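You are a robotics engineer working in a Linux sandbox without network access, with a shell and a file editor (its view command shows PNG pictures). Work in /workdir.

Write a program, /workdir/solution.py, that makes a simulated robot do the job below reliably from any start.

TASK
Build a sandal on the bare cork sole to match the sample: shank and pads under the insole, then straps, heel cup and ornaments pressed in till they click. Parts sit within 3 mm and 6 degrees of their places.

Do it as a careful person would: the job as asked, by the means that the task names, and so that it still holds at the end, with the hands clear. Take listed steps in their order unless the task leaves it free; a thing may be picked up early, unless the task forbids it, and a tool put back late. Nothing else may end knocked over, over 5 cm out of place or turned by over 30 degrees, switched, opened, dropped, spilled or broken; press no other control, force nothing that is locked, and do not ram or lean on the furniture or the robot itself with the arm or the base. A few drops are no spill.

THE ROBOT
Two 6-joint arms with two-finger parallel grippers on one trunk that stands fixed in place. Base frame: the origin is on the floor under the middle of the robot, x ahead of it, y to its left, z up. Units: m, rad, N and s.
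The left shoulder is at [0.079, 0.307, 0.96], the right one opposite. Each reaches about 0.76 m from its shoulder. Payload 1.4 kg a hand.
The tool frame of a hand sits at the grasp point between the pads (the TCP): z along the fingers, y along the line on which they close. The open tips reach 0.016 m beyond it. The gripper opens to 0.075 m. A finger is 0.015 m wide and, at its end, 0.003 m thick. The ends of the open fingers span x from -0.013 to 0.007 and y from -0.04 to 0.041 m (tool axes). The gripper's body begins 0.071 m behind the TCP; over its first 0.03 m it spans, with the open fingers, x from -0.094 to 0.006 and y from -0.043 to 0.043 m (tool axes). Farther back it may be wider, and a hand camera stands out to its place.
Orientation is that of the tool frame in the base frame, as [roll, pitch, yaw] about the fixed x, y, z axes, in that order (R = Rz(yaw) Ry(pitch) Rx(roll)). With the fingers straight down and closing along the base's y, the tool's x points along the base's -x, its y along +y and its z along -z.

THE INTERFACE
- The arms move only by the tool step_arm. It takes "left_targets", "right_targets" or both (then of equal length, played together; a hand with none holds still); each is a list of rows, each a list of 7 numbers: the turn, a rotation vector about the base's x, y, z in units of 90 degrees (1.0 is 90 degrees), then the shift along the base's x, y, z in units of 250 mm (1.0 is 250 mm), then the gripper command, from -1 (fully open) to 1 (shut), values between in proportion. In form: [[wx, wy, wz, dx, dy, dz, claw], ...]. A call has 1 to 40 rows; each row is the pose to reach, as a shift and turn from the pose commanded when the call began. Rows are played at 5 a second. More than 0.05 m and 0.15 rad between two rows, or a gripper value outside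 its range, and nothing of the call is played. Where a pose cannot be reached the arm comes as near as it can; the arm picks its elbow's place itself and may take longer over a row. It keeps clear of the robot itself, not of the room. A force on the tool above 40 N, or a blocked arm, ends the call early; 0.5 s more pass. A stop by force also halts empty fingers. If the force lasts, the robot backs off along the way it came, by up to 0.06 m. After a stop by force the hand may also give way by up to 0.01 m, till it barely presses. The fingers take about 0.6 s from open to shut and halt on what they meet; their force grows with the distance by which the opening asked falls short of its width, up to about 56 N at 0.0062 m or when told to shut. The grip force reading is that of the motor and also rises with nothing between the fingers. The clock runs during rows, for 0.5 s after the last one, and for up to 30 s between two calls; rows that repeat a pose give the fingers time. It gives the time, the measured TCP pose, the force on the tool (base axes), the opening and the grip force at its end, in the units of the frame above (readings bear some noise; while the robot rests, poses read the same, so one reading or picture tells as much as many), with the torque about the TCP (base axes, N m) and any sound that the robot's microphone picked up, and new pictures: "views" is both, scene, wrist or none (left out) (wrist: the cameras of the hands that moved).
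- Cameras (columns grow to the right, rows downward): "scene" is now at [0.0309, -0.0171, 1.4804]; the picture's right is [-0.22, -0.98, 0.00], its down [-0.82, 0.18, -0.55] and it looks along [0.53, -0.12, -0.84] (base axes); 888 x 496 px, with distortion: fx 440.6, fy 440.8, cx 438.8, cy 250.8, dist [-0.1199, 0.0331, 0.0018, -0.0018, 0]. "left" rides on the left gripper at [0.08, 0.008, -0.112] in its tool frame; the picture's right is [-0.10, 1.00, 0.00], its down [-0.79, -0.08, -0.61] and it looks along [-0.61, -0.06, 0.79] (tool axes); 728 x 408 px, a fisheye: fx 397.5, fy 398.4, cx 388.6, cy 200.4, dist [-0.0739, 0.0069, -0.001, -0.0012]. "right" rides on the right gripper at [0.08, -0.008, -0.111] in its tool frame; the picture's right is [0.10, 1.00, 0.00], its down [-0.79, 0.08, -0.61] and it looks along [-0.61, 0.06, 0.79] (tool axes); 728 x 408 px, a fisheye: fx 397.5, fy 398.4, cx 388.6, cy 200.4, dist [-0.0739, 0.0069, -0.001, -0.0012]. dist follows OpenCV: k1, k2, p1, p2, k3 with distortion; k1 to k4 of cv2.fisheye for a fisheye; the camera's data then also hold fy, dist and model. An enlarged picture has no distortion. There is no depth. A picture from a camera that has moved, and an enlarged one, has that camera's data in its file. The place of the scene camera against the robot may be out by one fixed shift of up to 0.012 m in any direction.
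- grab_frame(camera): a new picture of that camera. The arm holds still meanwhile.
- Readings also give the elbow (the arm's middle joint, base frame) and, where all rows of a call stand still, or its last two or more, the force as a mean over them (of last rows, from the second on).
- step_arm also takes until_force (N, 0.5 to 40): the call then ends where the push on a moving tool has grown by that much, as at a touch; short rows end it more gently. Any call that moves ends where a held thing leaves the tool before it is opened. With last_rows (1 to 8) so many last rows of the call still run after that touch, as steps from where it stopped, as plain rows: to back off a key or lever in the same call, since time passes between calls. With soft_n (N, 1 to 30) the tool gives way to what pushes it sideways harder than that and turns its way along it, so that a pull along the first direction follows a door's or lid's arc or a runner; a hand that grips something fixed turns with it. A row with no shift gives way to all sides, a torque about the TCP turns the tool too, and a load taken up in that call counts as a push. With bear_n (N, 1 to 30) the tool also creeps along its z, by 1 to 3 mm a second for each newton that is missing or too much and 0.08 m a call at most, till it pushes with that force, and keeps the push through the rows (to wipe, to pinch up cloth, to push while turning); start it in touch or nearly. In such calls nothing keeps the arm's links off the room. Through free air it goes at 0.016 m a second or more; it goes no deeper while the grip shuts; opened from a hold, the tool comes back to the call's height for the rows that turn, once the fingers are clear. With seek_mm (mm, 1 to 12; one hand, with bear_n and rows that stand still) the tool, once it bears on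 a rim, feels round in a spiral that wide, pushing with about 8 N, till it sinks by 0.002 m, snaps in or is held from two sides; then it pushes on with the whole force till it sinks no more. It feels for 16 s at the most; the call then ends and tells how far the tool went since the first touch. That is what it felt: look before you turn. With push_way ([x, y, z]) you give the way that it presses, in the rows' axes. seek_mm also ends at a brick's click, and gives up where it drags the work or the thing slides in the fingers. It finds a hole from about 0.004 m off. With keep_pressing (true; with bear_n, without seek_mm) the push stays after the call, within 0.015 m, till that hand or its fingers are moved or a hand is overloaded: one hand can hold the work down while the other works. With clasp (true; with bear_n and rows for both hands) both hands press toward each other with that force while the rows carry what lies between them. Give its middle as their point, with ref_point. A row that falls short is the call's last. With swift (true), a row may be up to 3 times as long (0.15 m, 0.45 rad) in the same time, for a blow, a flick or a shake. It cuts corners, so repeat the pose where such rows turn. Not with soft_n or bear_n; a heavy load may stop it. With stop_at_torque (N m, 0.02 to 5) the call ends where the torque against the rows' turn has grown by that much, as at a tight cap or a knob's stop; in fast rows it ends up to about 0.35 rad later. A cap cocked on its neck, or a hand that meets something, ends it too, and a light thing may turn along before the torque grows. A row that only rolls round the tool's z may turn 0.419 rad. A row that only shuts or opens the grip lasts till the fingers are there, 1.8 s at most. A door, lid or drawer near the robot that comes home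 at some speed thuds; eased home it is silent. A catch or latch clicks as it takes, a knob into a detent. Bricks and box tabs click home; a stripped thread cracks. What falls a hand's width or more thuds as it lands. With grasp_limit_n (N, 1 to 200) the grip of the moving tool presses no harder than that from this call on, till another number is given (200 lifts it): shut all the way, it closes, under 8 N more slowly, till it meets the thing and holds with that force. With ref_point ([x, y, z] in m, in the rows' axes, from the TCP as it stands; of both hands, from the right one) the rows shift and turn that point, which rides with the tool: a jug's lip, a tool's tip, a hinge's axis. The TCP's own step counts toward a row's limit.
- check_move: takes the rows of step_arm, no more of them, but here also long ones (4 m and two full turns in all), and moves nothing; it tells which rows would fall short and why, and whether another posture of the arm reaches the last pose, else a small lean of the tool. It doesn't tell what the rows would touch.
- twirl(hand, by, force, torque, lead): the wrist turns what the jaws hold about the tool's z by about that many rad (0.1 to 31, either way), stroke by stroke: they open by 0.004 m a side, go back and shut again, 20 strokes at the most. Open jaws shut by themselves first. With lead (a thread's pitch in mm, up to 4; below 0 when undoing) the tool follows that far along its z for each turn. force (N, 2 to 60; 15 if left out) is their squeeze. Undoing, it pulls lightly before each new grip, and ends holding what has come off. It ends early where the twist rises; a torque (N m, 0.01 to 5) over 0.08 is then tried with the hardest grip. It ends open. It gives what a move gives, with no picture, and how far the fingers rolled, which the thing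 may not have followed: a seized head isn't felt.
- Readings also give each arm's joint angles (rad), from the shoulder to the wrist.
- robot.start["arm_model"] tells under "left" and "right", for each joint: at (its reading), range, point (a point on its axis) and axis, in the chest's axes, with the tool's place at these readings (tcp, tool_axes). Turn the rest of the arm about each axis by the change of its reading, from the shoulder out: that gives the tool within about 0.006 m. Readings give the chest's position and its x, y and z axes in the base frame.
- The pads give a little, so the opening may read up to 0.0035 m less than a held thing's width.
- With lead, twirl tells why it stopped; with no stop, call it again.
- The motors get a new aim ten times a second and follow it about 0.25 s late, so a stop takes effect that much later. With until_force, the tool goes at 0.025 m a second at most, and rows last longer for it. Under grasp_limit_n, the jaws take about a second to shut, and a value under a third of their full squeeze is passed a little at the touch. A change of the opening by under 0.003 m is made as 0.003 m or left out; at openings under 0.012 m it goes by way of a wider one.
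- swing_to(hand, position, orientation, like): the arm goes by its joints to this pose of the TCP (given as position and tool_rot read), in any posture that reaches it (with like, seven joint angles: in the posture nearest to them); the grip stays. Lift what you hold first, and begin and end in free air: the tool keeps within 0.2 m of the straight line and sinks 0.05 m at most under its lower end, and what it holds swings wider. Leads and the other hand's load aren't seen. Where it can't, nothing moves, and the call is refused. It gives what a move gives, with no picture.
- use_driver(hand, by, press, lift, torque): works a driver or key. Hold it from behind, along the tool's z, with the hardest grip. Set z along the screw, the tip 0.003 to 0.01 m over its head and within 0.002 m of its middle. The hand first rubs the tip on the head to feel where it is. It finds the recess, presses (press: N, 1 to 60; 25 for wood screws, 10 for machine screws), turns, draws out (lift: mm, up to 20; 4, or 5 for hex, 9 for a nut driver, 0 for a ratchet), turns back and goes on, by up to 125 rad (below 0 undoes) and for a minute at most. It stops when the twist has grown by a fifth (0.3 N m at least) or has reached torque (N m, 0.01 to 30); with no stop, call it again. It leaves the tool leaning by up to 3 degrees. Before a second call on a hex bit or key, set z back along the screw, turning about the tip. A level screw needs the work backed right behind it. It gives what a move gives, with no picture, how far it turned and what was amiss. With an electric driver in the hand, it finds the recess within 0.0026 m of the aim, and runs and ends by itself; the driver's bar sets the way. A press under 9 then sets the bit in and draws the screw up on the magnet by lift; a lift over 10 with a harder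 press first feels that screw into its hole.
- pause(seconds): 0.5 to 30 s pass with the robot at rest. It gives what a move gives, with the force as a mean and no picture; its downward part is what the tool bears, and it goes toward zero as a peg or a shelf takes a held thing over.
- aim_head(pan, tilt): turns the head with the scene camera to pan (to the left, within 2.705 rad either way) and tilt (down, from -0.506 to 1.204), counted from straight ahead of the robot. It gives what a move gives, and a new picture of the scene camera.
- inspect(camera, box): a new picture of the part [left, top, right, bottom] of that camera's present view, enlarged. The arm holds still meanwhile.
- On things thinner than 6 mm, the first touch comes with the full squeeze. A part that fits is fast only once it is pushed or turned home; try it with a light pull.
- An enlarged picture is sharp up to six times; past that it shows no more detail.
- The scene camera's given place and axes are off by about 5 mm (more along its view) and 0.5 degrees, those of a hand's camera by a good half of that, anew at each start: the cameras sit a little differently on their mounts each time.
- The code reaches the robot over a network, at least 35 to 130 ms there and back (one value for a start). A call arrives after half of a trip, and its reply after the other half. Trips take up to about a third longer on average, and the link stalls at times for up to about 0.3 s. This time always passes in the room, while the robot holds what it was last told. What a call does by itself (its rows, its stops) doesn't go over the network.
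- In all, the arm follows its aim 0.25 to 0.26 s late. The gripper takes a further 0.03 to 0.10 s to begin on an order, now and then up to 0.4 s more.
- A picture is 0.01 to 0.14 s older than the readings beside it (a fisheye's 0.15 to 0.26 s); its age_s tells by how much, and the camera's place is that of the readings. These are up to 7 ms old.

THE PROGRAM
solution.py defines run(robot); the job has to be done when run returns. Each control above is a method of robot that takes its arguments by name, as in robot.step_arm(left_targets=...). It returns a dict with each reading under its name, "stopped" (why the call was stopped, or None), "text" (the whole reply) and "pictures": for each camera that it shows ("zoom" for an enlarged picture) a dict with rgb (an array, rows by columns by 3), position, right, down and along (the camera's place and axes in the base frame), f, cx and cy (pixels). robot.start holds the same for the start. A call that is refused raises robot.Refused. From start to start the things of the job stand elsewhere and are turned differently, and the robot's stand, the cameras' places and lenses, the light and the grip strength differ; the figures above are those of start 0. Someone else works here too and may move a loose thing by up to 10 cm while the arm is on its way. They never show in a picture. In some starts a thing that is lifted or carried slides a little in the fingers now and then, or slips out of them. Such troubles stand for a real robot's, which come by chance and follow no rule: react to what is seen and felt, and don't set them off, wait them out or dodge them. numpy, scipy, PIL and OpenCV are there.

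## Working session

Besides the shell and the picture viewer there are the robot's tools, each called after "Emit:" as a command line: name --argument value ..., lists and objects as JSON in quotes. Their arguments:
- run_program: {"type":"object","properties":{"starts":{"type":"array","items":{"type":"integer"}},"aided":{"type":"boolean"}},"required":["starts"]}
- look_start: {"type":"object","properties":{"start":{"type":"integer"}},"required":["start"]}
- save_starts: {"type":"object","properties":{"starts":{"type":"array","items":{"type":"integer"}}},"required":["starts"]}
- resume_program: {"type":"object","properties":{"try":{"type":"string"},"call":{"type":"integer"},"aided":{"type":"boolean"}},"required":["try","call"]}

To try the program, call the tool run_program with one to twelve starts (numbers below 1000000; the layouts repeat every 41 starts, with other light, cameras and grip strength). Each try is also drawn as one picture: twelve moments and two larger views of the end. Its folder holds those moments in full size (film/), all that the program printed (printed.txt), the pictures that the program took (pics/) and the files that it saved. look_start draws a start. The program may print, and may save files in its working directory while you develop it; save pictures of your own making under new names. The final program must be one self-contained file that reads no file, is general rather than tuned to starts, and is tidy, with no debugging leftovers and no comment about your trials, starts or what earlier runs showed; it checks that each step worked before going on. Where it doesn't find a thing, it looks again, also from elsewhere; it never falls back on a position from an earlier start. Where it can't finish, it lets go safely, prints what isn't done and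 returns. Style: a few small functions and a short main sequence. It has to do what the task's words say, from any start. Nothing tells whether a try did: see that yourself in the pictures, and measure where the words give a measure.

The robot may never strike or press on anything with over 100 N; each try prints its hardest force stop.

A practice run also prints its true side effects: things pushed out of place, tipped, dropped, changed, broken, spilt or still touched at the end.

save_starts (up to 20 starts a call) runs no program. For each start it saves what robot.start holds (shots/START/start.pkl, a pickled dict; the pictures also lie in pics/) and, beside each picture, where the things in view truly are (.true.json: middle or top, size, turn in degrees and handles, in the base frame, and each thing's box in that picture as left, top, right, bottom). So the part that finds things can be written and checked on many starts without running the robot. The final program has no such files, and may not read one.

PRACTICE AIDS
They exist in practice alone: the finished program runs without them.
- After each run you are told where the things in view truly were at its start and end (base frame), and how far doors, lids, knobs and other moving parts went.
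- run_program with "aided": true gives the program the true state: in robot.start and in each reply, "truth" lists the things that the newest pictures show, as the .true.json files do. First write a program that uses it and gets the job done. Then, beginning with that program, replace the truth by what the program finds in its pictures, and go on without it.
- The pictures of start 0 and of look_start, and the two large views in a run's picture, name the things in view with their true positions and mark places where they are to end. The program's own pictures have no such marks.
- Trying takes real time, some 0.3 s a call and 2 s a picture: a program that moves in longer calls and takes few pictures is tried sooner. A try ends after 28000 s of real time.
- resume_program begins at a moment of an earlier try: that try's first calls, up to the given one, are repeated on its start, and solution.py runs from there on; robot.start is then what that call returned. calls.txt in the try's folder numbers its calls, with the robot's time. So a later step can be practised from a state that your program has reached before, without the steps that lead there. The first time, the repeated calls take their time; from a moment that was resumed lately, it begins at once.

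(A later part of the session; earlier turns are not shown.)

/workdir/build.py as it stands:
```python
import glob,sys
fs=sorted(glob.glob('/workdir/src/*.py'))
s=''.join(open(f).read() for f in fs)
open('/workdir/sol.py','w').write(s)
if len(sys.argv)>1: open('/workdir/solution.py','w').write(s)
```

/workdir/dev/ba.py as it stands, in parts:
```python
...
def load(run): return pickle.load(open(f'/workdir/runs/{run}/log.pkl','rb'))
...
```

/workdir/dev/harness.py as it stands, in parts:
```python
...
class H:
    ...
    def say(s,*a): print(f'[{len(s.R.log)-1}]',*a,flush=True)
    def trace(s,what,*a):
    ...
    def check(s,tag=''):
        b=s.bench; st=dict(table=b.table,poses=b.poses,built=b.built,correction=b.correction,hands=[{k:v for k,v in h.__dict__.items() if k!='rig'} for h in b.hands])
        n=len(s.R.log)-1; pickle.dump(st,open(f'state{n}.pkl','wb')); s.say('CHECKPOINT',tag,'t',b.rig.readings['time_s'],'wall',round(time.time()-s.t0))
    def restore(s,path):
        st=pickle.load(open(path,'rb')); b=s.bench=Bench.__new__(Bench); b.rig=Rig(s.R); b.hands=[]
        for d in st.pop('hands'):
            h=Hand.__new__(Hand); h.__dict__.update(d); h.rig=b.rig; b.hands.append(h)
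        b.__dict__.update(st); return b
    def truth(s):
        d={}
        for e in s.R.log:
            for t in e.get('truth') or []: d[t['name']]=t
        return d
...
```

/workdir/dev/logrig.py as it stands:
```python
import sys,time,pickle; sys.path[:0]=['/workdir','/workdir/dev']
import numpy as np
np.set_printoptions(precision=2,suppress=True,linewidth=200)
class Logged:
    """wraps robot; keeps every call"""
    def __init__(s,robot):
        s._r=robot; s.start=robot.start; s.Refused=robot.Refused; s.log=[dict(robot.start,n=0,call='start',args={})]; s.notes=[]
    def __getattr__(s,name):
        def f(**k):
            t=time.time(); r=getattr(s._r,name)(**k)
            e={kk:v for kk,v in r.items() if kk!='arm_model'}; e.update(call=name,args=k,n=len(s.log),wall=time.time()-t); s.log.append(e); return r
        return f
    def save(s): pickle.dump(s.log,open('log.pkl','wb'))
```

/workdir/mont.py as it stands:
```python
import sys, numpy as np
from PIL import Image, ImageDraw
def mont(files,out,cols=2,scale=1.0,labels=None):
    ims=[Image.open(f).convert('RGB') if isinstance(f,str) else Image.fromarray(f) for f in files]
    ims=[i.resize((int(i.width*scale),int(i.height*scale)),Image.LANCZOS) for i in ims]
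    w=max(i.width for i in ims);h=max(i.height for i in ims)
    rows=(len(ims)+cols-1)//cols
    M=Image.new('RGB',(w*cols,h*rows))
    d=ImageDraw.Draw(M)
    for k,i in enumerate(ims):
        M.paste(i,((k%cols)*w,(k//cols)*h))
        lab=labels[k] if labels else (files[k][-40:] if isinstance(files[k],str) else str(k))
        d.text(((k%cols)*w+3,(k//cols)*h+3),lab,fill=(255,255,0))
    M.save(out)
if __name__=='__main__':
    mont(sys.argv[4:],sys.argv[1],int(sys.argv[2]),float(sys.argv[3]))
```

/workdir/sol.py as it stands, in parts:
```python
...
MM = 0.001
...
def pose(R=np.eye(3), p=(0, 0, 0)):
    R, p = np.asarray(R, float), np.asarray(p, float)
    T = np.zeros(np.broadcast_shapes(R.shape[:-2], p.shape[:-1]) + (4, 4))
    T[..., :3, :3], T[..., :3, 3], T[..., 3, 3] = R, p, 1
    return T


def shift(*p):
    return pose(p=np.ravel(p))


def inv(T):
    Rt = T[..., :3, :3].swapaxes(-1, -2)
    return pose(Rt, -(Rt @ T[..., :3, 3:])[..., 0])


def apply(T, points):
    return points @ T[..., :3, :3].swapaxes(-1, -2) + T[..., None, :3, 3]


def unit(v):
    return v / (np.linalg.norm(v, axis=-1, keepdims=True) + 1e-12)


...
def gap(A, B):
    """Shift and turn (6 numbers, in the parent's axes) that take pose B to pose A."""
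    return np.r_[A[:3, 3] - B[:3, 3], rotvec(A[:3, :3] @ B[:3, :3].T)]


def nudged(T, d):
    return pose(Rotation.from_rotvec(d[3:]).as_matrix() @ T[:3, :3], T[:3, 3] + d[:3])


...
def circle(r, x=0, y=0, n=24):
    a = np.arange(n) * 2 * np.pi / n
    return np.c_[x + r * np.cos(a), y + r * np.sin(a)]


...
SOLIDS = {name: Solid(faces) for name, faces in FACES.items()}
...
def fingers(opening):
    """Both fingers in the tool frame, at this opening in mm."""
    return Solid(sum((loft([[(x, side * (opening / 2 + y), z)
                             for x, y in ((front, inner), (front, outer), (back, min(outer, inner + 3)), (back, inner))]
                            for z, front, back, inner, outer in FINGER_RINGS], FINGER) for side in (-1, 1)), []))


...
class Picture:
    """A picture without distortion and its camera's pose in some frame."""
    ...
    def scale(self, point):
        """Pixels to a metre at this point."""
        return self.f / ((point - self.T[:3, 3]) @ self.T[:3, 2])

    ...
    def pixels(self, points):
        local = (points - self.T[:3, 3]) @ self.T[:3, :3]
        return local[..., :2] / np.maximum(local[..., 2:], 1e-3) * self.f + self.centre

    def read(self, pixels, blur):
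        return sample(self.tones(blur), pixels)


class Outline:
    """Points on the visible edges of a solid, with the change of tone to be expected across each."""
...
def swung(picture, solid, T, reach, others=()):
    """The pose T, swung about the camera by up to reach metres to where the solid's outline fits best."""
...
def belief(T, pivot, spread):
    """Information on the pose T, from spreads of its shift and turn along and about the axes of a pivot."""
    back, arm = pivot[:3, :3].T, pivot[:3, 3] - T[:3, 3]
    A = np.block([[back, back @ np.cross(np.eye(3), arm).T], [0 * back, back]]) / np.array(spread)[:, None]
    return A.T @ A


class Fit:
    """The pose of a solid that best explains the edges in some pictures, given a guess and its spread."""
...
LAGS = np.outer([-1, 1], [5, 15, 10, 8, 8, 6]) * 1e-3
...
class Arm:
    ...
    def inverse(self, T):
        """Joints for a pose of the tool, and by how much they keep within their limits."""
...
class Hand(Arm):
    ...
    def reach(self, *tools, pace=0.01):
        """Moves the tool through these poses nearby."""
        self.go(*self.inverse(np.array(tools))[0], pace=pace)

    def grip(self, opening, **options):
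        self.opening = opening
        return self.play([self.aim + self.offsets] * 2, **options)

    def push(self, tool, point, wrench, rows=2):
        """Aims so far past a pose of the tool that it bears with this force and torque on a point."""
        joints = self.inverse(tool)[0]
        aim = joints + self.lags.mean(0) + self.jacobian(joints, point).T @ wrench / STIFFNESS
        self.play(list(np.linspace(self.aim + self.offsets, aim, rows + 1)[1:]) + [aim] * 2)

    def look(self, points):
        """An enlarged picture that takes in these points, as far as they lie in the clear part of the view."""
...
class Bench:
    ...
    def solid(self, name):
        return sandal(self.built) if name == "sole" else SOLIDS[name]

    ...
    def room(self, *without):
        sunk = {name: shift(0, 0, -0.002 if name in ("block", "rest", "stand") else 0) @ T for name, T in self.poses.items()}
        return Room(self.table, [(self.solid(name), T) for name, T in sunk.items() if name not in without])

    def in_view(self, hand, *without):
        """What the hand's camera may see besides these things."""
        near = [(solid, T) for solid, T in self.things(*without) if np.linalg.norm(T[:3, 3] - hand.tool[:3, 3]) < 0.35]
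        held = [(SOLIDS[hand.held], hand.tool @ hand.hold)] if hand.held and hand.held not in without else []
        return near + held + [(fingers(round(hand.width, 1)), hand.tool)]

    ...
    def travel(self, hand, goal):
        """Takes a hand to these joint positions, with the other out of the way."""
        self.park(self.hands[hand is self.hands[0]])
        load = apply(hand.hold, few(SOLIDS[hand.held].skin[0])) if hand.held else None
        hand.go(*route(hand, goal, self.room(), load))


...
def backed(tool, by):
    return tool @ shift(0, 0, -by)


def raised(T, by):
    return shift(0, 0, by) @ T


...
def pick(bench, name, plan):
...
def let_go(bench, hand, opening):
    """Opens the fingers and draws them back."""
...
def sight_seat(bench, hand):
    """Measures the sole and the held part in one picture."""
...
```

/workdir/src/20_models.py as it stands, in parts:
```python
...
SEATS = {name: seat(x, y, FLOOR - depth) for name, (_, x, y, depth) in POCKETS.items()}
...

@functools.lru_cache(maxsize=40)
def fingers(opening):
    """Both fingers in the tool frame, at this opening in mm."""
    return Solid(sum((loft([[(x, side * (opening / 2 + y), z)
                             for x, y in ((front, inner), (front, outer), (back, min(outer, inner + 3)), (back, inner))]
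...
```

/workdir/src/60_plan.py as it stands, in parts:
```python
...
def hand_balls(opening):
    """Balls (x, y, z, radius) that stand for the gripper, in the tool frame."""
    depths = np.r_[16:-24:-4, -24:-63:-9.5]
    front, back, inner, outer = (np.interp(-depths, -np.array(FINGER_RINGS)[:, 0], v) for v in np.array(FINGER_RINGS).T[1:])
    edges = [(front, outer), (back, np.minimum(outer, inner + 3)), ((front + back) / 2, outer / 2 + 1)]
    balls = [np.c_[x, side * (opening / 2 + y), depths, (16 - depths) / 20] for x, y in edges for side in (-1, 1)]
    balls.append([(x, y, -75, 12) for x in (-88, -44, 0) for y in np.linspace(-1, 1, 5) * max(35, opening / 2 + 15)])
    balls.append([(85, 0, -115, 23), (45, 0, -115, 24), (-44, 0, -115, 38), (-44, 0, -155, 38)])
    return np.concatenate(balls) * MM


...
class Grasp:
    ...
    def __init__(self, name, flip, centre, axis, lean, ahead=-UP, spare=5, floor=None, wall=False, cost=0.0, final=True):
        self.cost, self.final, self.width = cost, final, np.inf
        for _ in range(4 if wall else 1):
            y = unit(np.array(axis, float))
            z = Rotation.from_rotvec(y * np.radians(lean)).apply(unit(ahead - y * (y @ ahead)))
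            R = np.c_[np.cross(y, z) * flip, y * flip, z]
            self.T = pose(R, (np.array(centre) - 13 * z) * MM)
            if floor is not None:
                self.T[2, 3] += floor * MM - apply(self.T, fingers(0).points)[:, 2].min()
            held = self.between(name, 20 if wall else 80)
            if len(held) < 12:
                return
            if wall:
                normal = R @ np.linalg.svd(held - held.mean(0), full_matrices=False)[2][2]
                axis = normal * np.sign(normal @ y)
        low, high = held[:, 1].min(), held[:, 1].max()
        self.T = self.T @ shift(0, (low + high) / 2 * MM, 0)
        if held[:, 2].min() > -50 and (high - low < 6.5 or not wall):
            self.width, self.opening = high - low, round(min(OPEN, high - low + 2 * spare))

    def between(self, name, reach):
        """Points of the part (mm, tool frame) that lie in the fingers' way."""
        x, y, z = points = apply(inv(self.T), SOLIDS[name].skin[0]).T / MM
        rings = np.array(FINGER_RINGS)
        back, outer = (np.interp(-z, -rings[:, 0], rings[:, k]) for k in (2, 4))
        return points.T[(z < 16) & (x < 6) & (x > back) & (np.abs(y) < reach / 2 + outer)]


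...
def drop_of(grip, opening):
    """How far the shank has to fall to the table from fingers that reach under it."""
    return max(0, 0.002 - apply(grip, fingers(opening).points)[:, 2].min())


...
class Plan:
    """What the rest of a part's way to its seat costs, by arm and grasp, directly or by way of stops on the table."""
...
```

```bash
cd /workdir
python3 - <<'E'
import sys; sys.path[:0]=['/workdir','/workdir/dev']
from harness import *
st=pickle.load(open('runs/016_start1/state48.pkl','rb')); M=st['hands'][0]['mount']
L0=pickle.load(open('runs/016_start1/log.pkl','rb')); L1=pickle.load(open('runs/024_start1/log.pkl','rb'))
ims=[]
for L,n in((L0,17),(L0,20),(L1,17)):
    e=L[n]; w=[x for x in L[:n] if 'left_width' in x][-1]['left_width']*1e3
    p=Picture(e['pictures']['zoom'],M); o=Outline(p,fingers(round(w,1)),np.eye(4),(),900); im=(255*(p.rgb/255.)**.6).astype(np.uint8)
    for x in o.pixels: cv2.circle(im,tuple((x*16).astype(int)),10,(0,255,0),-1,cv2.LINE_AA,4)
    c=p.pixels(np.array([[0,0,-.005]]))[0].astype(int); a=np.clip(c-[180,130],0,728-360); ims.append(cv2.resize(im[a[1]:a[1]+360,a[0]:a[0]+360],None,fx=1.6,fy=1.6,interpolation=cv2.INTER_CUBIC)); print(w)
cv2.imwrite('v/m.png',np.hstack(ims)[...,::-1])
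T=pose(Rotation.from_euler('xyz',L0[0]['left_tool_rot']).as_matrix(),L0[0]['left_position']); M0=inv(T)@Picture(L0[0]['pictures']['left']).T; print(gap(M,M0)*U)
E
```

```text
75.0
19.8
0.0
[-2.4 -1.   2.6 -0.1 -0.2  0.4]
```

View /workdir/v/m.png

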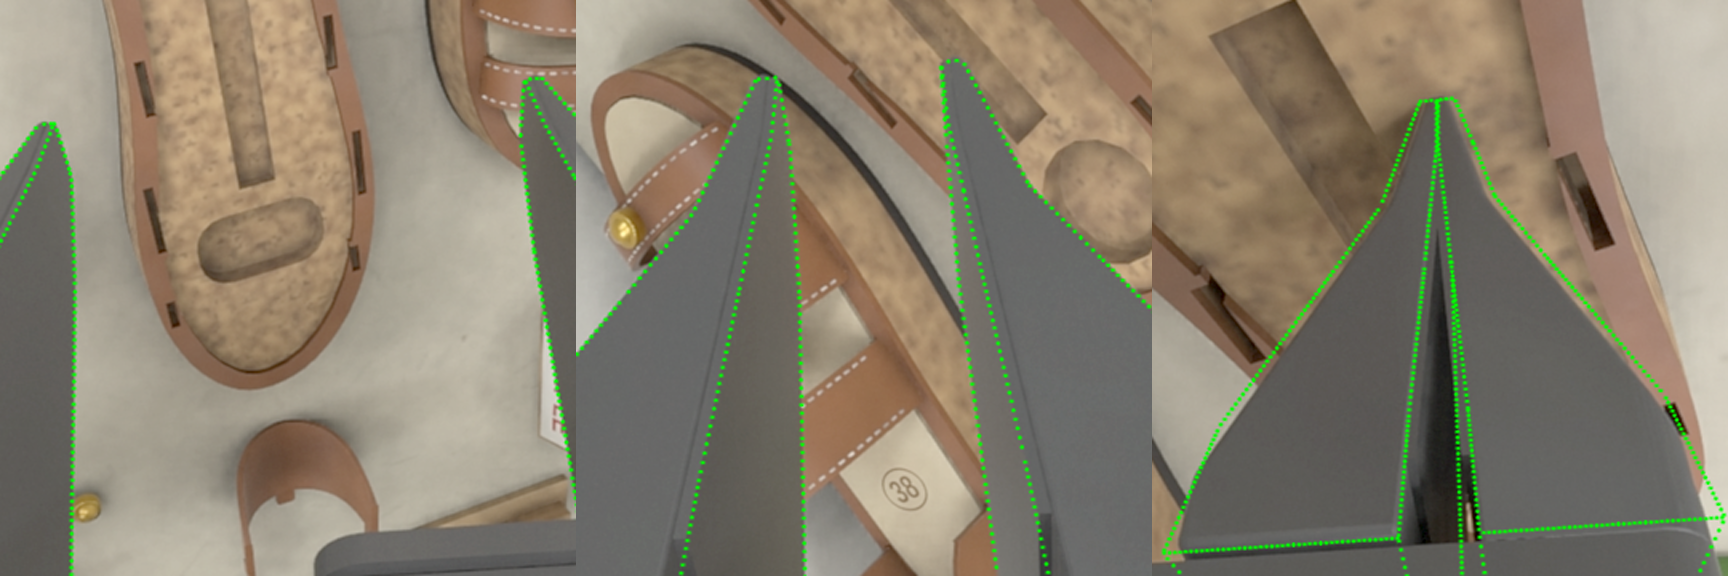

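```bash
cd /workdir; python3 - <<'E'
p='src/20_models.py'; s=open(p).read()
s=s.replace('''

@functools.lru_cache(maxsize=40)
def fingers(opening):''','''

def tips(opening):
    """Corners of the pads' ends in the tool frame; they reach a little beyond what shows of the fingers."""
    return np.array([(x, y * (opening / 2 + 3), 17.2) for x in (-7.7, 7.7) for y in (-1, 1)]) * MM


@functools.lru_cache(maxsize=40)
def fingers(opening):''')
open(p,'w').write(s)
p='src/60_plan.py'; s=open(p).read()
s=s.replace("apply(self.T, fingers(0).points)[:, 2].min()","apply(self.T, tips(0))[:, 2].min()")
s=s.replace("apply(grip, fingers(opening).points)[:, 2].min()","apply(grip, tips(opening))[:, 2].min()")
s=s.replace('''    balls.append([(x, y, -75, 12)''','''    balls.append(np.c_[tips(opening) / MM, np.zeros(4)])
    balls.append([(x, y, -75, 12)''')
s=s.replace("return points.T[(z < 16) & (x < 6) & (x > back) & (np.abs(y) < reach / 2 + outer)]","return points.T[(z < 17) & (x < 7.5) & (x > np.minimum(back, -7.5)) & (np.abs(y) < reach / 2 + outer)]")
open(p,'w').write(s)
E
python3 build.py
cat > solution.py <<'E'
import sys; sys.path[:0]=['/workdir','/workdir/dev']
from harness import *
def run(robot):
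    h=H(robot)
    try:
        b=h.restore('/workdir/runs/016_start1/state48.pkl')
        for x in b.hands: x.held=x.hold=None; x.lags=LAGS
        name='shank'; plan=Plan(b.hands,name,b.poses['sole']@SEATS[name],b.room(name))
        hand,grasp=pick(b,name,plan)
        goal,seated=plan.goal(hand,inv(hand.hold),grasp.opening,grasp.final); twin=inv(plan.seats[0])@goal
        seat=lambda up: raised(b.poses['sole']@SEATS[name]@twin,up)
        tool=lambda up,d=np.zeros(6): nudged(seat(up),d)@inv(hand.hold)
        err=lambda: gap(hand.tool@hand.hold,seat(0))*U
        b.travel(hand,hand.inverse(tool(.03))[0]); sight_seat(b,hand)
        h.say('tips',apply(inv(hand.hold),tips(13))*1e3)
        pickle.dump(twin,open('twin.pkl','wb')); h.check(); sol.trace=lambda *a:None
        def see(*a): sight_seat(b,hand); h.say(*a,err(),h.truth()['cork sole']['centre'])
        for k,(sx,sy) in enumerate([(-1,1),(1,-1),(-1,-1),(1,1)]):
            t=np.array([0,0,0,-sy*1.5/57.3,sx*6/57.3,0]); o=np.array([-sx*2*MM,-sy*2*MM,0,0,0,0])
            hand.reach(tool(.025,t+o)); hand.reach(tool(.011,t+o)); see(k,'hover')
            lags=hand.lags; hand.reach(tool(.003,t+o),pace=.003); hand.lags=lags; see(k,'landed')
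            for drag in (.4,.8,1.2):
                hand.push(tool(.004,t-o/2),seat(.006)[:3,3],[drag*sx,drag*sy,-2.5,0,0,0]); see(k,'drag',drag)
            hand.push(tool(.003),seat(.006)[:3,3],[.4*sx,.4*sy,-4,0,0,0],4); see(k,'level')
            hand.push(tool(.003),seat(.006)[:3,3],[0,0,0,0,0,0],2)
    finally: h.R.save()
E
```

```text
(no output)
```

Emit:
resume_program --try "016_start1" --call 48 --aided true

```text
start 1: the program crashed; ended at 171 s after 38 calls; force stops 0; side effects: sd shank is still touched; picture: runs/025_start1/film.png
truly, at the start (base frame, m): cork sole middle [0.469, -0.041, 0.757], turned -180.0 degrees; shoe shank middle [0.551, 0.269, 0.755], turned 153.0 degrees; heel pad middle [0.648, 0.252, 0.744], turned 70.0 degrees; forefoot pad middle [0.463, 0.159, 0.744], turned -9.0 degrees; leather insole middle [0.344, 0.203, 0.756], turned 174.0 degrees; heel cup middle [0.467, -0.251, 0.763], turned 175.0 degrees; toe strap middle [0.341, -0.083, 0.749], turned 13.0 degrees; wide strap middle [0.309, -0.253, 0.757], turned -78.0 degrees; instep strap middle [0.621, -0.466, 0.753], turned -133.0 degrees; small dome stud middle [0.367, -0.228, 0.747], turned -10.0 degrees; sandal buckle middle [0.601, -0.367, 0.762], turned 178.0 degrees; large dome stud middle [0.514, -0.439, 0.747], turned -109.0 degrees; insole rest middle [0.344, 0.204, 0.747], turned -96.0 degrees; vacuum flask middle [0.4, -0.82, 1.086], turned 0.0 degrees; ornament stand middle [0.564, -0.366, 0.749], turned -92.0 degrees; shank block middle [0.551, 0.269, 0.746], turned -117.0 degrees
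truly, at the end (base frame, m): cork sole middle [0.468, -0.04, 0.757], turned -180.0 degrees; shoe shank middle [0.463, -0.02, 0.774], turned 0.0 degrees; heel pad middle [0.648, 0.252, 0.744], turned 70.0 degrees; forefoot pad middle [0.463, 0.159, 0.744], turned -9.0 degrees; leather insole middle [0.344, 0.203, 0.756], turned 174.0 degrees; heel cup middle [0.467, -0.251, 0.763], turned 175.0 degrees; toe strap middle [0.341, -0.083, 0.749], turned 13.0 degrees; wide strap middle [0.309, -0.253, 0.757], turned -78.0 degrees; instep strap middle [0.621, -0.466, 0.753], turned -133.0 degrees; small dome stud middle [0.367, -0.228, 0.747], turned -10.0 degrees; sandal buckle middle [0.601, -0.367, 0.762], turned 178.0 degrees; large dome stud middle [0.514, -0.439, 0.747], turned -109.0 degrees; finished sandal middle [0.614, 0.021, 0.795], turned 174.0 degrees; sample sign middle [0.64, -0.255, 0.765], turned -90.0 degrees; shank block middle [0.551, 0.269, 0.746], turned -117.0 degrees; ornament stand middle [0.564, -0.366, 0.749], turned -92.0 degrees
[5] shank l q 0.96 n 362 [ 6.2 -1.2 -1.2 -0.7  0.5 -1.9]
[5] heel pad l q 0.60 n 500 [ 6.1 -3.6 -3.3  0.   0.   0.2]
[7] shank l q 0.90 n 389 [ 0.1  1.9 -0.5  0.3 -0.1  0.3]
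[8] at grasp [ 1.6 -0.3  2.9  3.5 -4.4  5.9]
[9] at grasp [-0.6  1.1 -2.  -1.1  0.6 -3. ]
[10] at grasp [-1.  -0.4 -1.8  2.6  2.  -5.2]
[12] gripped shank 12.8 13.999999999985999 27.6
[14] hold shank l q 0.91 n 302 [-0.3 -0.5 -0.5  0.3  0.2  0. ]
[17] hold shank l q 0.93 n 275 [-0.1  0.2  0.3 -0.2  0.1 -0.1]
[17] sole l q 0.85 n 457 [-3.  -2.9  1.1 -0.4  0.2 -0.5]
[17] tips [[ -9.4 -10.5   8.9]
 [  9.6 -10.5   8.8]
 [ -9.4   4.    3.7]
 [  9.6   4.    3.6]]
[17] CHECKPOINT  t 145.9 wall 20
[20] 0 hover [ 0.6 -2.1  9.4 -1.3 -5.9 -0. ] [0.469, -0.041, 0.757]
[22] 0 landed [ 0.1 -1.2  3.8 -2.1 -5.8 -0.5] [0.469, -0.041, 0.757]
[24] 0 drag 0.4 [ 0.2 -0.3  3.3 -3.7 -5.6 -0.3] [0.469, -0.041, 0.757]
[26] 0 drag 0.8 [-0.1  2.3  4.5 -1.9 -5.3 -0.3] [0.469, -0.04, 0.757]
[28] 0 drag 1.2 [-0.1  2.5  4.7 -1.6 -5.4 -0.2] [0.469, -0.04, 0.757]
[30] 0 level [-0.1  2.9  4.3  0.2 -0.9 -0.2] [0.468, -0.04, 0.757]
[34] 1 hover [-7.2  4.4  8.9  1.5  6.5 -0.2] [0.468, -0.04, 0.757]
[36] 1 landed [-7.5  4.6  7.2  1.8  6.  -0.1] [0.468, -0.04, 0.757]
Traceback (most recent call last):
  File "solution.py", line 23, in run
    hand.push(tool(.004,t-o/2),seat(.006)[:3,3],[drag*sx,drag*sy,-2.5,0,0,0]); see(k,'drag',drag)
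                                                                               ~~~^^^^^^^^^^^^^^^
  File "solution.py", line 17, in see
    def see(*a): sight_seat(b,hand); h.say(*a,err(),h.truth()['cork sole']['centre'])
                 ~~~~~~~~~~^^^^^^^^
  File "/workdir/sol.py", line 1441, in sight_seat
    raise Trouble("the sole is not where it was")
sol.Trouble: the sole is not where it was
```

```bash
cd /workdir; python3 mont.py v/m.png 4 0.6 $(ls runs/025_start1/pics/*zoom*.png | tail -8)
```

```text
(no output)
```

View /workdir/v/m.png

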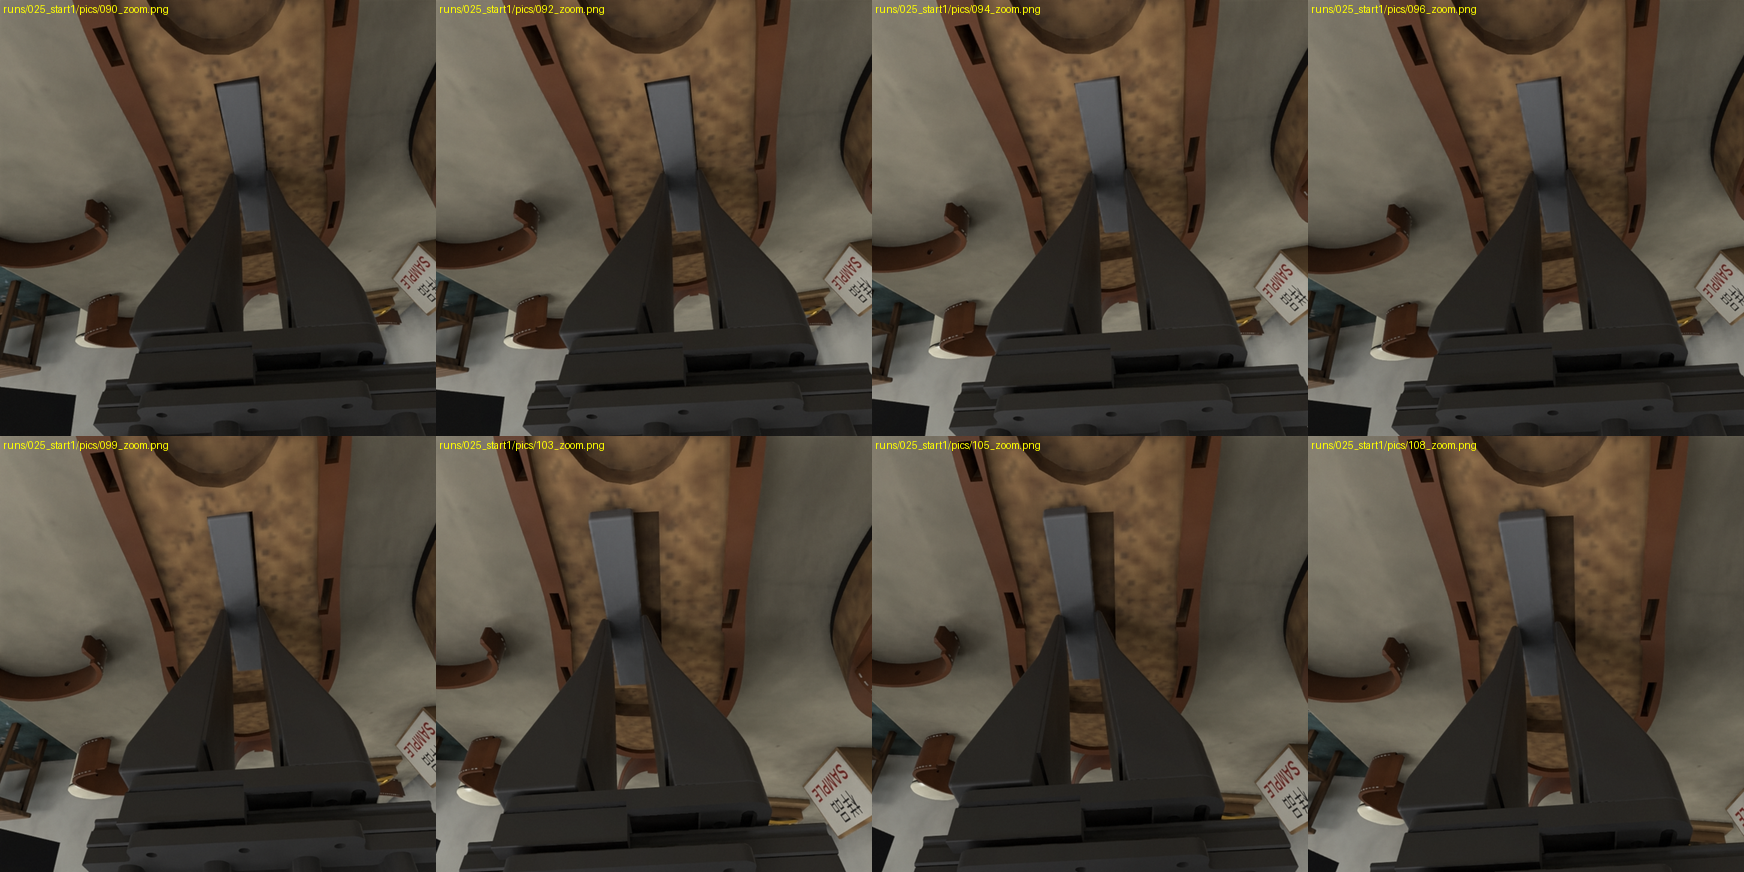

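```bash
cd /workdir
cat > dev/exp.py <<'E'
from harness import *
def see_sole(b,hand,at,p=None,*without):
    around=at+np.array(list(itertools.product((-.06,.06),(-.06,.06),(0,))))
    p=p or hand.look(around); T,others=b.poses['sole'],b.in_view(hand,'sole',*without)
    reaches=np.maximum(np.array([4,2.5,1.5,.8,.5])*MM*p.scale(at),3)
    f=Fit([(p,others)],b.solid('sole'),T,belief(T,shift(at),[.004,.004,.002,.01,.01,.02]),reaches,swung(p,b.solid('sole'),T,.012,others[-1:]),1500); b.poses['sole']=f.T; return f,p
E
cat > solution.py <<'E'
import sys; sys.path[:0]=['/workdir','/workdir/dev']
from exp import *
def run(robot):
    h=H(robot)
    try:
        b=h.restore('/workdir/runs/025_start1/state17.pkl'); twin=pickle.load(open('/workdir/runs/025_start1/twin.pkl','rb'))
        hand=b.hands[0]; name='shank'
        seat=lambda up: raised(b.poses['sole']@SEATS[name]@twin,up)
        tool=lambda up,d=np.zeros(6): nudged(seat(up),d)@inv(hand.hold)
        err=lambda: gap(hand.tool@hand.hold,seat(0))*U
        o=np.array([.002,.002,0,0,0,0])
        hand.reach(tool(.011,o)); sight_seat(b,hand); lags=hand.lags; hand.reach(tool(.005,o),pace=.003); hand.lags=lags
        see_sole(b,hand,seat(0)[:3,3]); h.say('landed',err()); R=hand.tool
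        rel=inv(b.poses['sole'])@let_go(b,hand,22); hand.grip(0)
        def part():
            nonlocal rel
            f,p=see_sole(b,hand,seat(0)[:3,3]); fits=[]
            for T in (b.poses['sole']@rel,seat(0),seat(.003)):
                fits.append(Fit([(p,b.in_view(hand))],SOLIDS[name],T,[.002,.002,.003,.06,.15,.02],np.array([2.5,1.6,1,.7,.5])*MM*p.scale(T[:3,3])))
            g=max(fits,key=lambda f:f.quality); rel=inv(b.poses['sole'])@g.T
            h.trace('part',hand,p,SOLIDS[name],g,seat(0),b.in_view(hand)); t=h.truth(); h.say('  q',[round(x.quality,2) for x in fits],round(f.quality,2),t['cork sole']['centre'],[t['shoe shank'][k] for k in('centre','tilt')])
            return g.T
        for k in range(4):
            T=part(); off=gap(seat(0),T)
            if abs(off[2])<1*MM: break
            top=apply(T,np.array([[0,0,.006]]))[0]; P=apply(R,tips(0)); low=P[np.argsort(P[:,2])[:2]].mean(0); Tt=shift(top-low)@R
            lags=hand.lags; hand.reach(raised(Tt,.006),raised(Tt,-.002),pace=.003); hand.lags=lags
            way=unit(off[:2]); Tt=hand.tool; t0=Tt[:3,3]
            for drag in (.5,1,1.5,2):
                hand.push(shift(*off[:2],-.002)@Tt,top,[*(drag*way),-2.5,0,0,0]); d=hand.tool[:3,3]-t0; h.say('drag',drag,d*1e3,h.truth()['shoe shank']['centre'])
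                if d[:2]@way>np.hypot(*off[:2])+1.5*MM: break
            hand.push(hand.tool,top,np.zeros(6),1)
            hand.reach(raised(hand.tool,.012),backed(R,.035))
    finally: h.R.save()
E
```

```text
(no output)
```

Emit:
resume_program --try "025_start1" --call 65 --aided true

```text
start 1: the program ran to its end; ended at 202 s after 34 calls; force stops 0; side effects: none; picture: runs/026_start1/film.png
truly, at the start (base frame, m): cork sole middle [0.469, -0.041, 0.757], turned -180.0 degrees; shoe shank middle [0.551, 0.269, 0.755], turned 153.0 degrees; heel pad middle [0.648, 0.252, 0.744], turned 70.0 degrees; forefoot pad middle [0.463, 0.159, 0.744], turned -9.0 degrees; leather insole middle [0.344, 0.203, 0.756], turned 174.0 degrees; heel cup middle [0.467, -0.251, 0.763], turned 175.0 degrees; toe strap middle [0.341, -0.083, 0.749], turned 13.0 degrees; wide strap middle [0.309, -0.253, 0.757], turned -78.0 degrees; instep strap middle [0.621, -0.466, 0.753], turned -133.0 degrees; small dome stud middle [0.367, -0.228, 0.747], turned -10.0 degrees; sandal buckle middle [0.601, -0.367, 0.762], turned 178.0 degrees; large dome stud middle [0.514, -0.439, 0.747], turned -109.0 degrees; insole rest middle [0.344, 0.204, 0.747], turned -96.0 degrees; vacuum flask middle [0.4, -0.82, 1.086], turned 0.0 degrees; ornament stand middle [0.564, -0.366, 0.749], turned -92.0 degrees; shank block middle [0.551, 0.269, 0.746], turned -117.0 degrees
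truly, at the end (base frame, m): cork sole middle [0.469, -0.041, 0.757], turned -180.0 degrees; shoe shank middle [0.471, -0.024, 0.768], turned 0.0 degrees; heel pad middle [0.648, 0.252, 0.744], turned 70.0 degrees; forefoot pad middle [0.463, 0.159, 0.744], turned -9.0 degrees; leather insole middle [0.344, 0.203, 0.756], turned 174.0 degrees; heel cup middle [0.467, -0.251, 0.763], turned 175.0 degrees; toe strap middle [0.341, -0.083, 0.749], turned 13.0 degrees; wide strap middle [0.309, -0.253, 0.757], turned -78.0 degrees; instep strap middle [0.621, -0.466, 0.753], turned -133.0 degrees; small dome stud middle [0.367, -0.228, 0.747], turned -10.0 degrees; sandal buckle middle [0.601, -0.367, 0.762], turned 178.0 degrees; large dome stud middle [0.514, -0.439, 0.747], turned -109.0 degrees; finished sandal middle [0.614, 0.021, 0.795], turned 174.0 degrees; shank block middle [0.551, 0.269, 0.746], turned -117.0 degrees; sample sign middle [0.64, -0.255, 0.765], turned -90.0 degrees; ornament stand middle [0.564, -0.366, 0.749], turned -92.0 degrees
[2] hold shank l q 0.96 n 274 [-0.1  0.8  0.7  0.7  0.1 -0.1]
[2] sole l q 0.88 n 509 [ 0.1 -0.1  0.4 -0.   0.1 -0.1]
[4] landed [ 2.3  1.6  6.2  0.1 -0.2 -0.1]
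[8] part l q 0.97 n 285 [ 1.8  0.4  4.  -0.8 -0.7 -0.1]
[8]   q [np.float64(0.95), np.float64(0.97), np.float64(0.97)] 0.79 [0.469, -0.041, 0.757] [[0.473, -0.023, 0.774], 3]
[11] drag 0.5 [-0.4  0.2 -0.4] [0.473, -0.023, 0.773]
[12] drag 1 [-0.6 -0.1 -0.4] [0.473, -0.023, 0.773]
[13] drag 1.5 [-1.  -0.3 -0.3] [0.473, -0.023, 0.773]
[14] drag 2 [-9.9  1.2 -1. ] [0.472, -0.023, 0.771]
[17] part l q 0.94 n 384 [ 0.9  0.8  3.4 -2.   3.5  0.1]
[17]   q [np.float64(0.94), np.float64(0.94), np.float64(0.94)] 0.81 [0.469, -0.041, 0.757] [[0.472, -0.023, 0.771], 31]
[20] drag 0.5 [-0.4  0.1 -1. ] [0.471, -0.024, 0.768]
[21] drag 1 [-0.7 -0.1 -1.3] [0.471, -0.024, 0.768]
[22] drag 1.5 [-0.9 -0.4 -1.2] [0.471, -0.024, 0.768]
[23] drag 2 [-1.4 -0.6 -1.1] [0.471, -0.024, 0.768]
[26] part l q 1.00 n 296 [ 0.1 -0.6 -1.3 -0.4 -2.6  0. ]
[26]   q [np.float64(1.0), np.float64(1.0), np.float64(1.0)] 0.86 [0.469, -0.041, 0.757] [[0.471, -0.024, 0.768], 0]
[29] drag 0.5 [ 0.9  1.3 -0.5] [0.471, -0.024, 0.768]
[30] drag 1 [ 1.2  2.1 -0.3] [0.471, -0.024, 0.768]
[31] drag 1.5 [ 1.6  3.  -0.3] [0.471, -0.024, 0.768]
[34] part l q 1.00 n 284 [ 0.3 -0.  -1.  -0.  -4.4 -0. ]
[34]   q [np.float64(1.0), np.float64(1.0), np.float64(0.99)] 0.87 [0.469, -0.041, 0.757] [[0.471, -0.024, 0.768], 0]
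```

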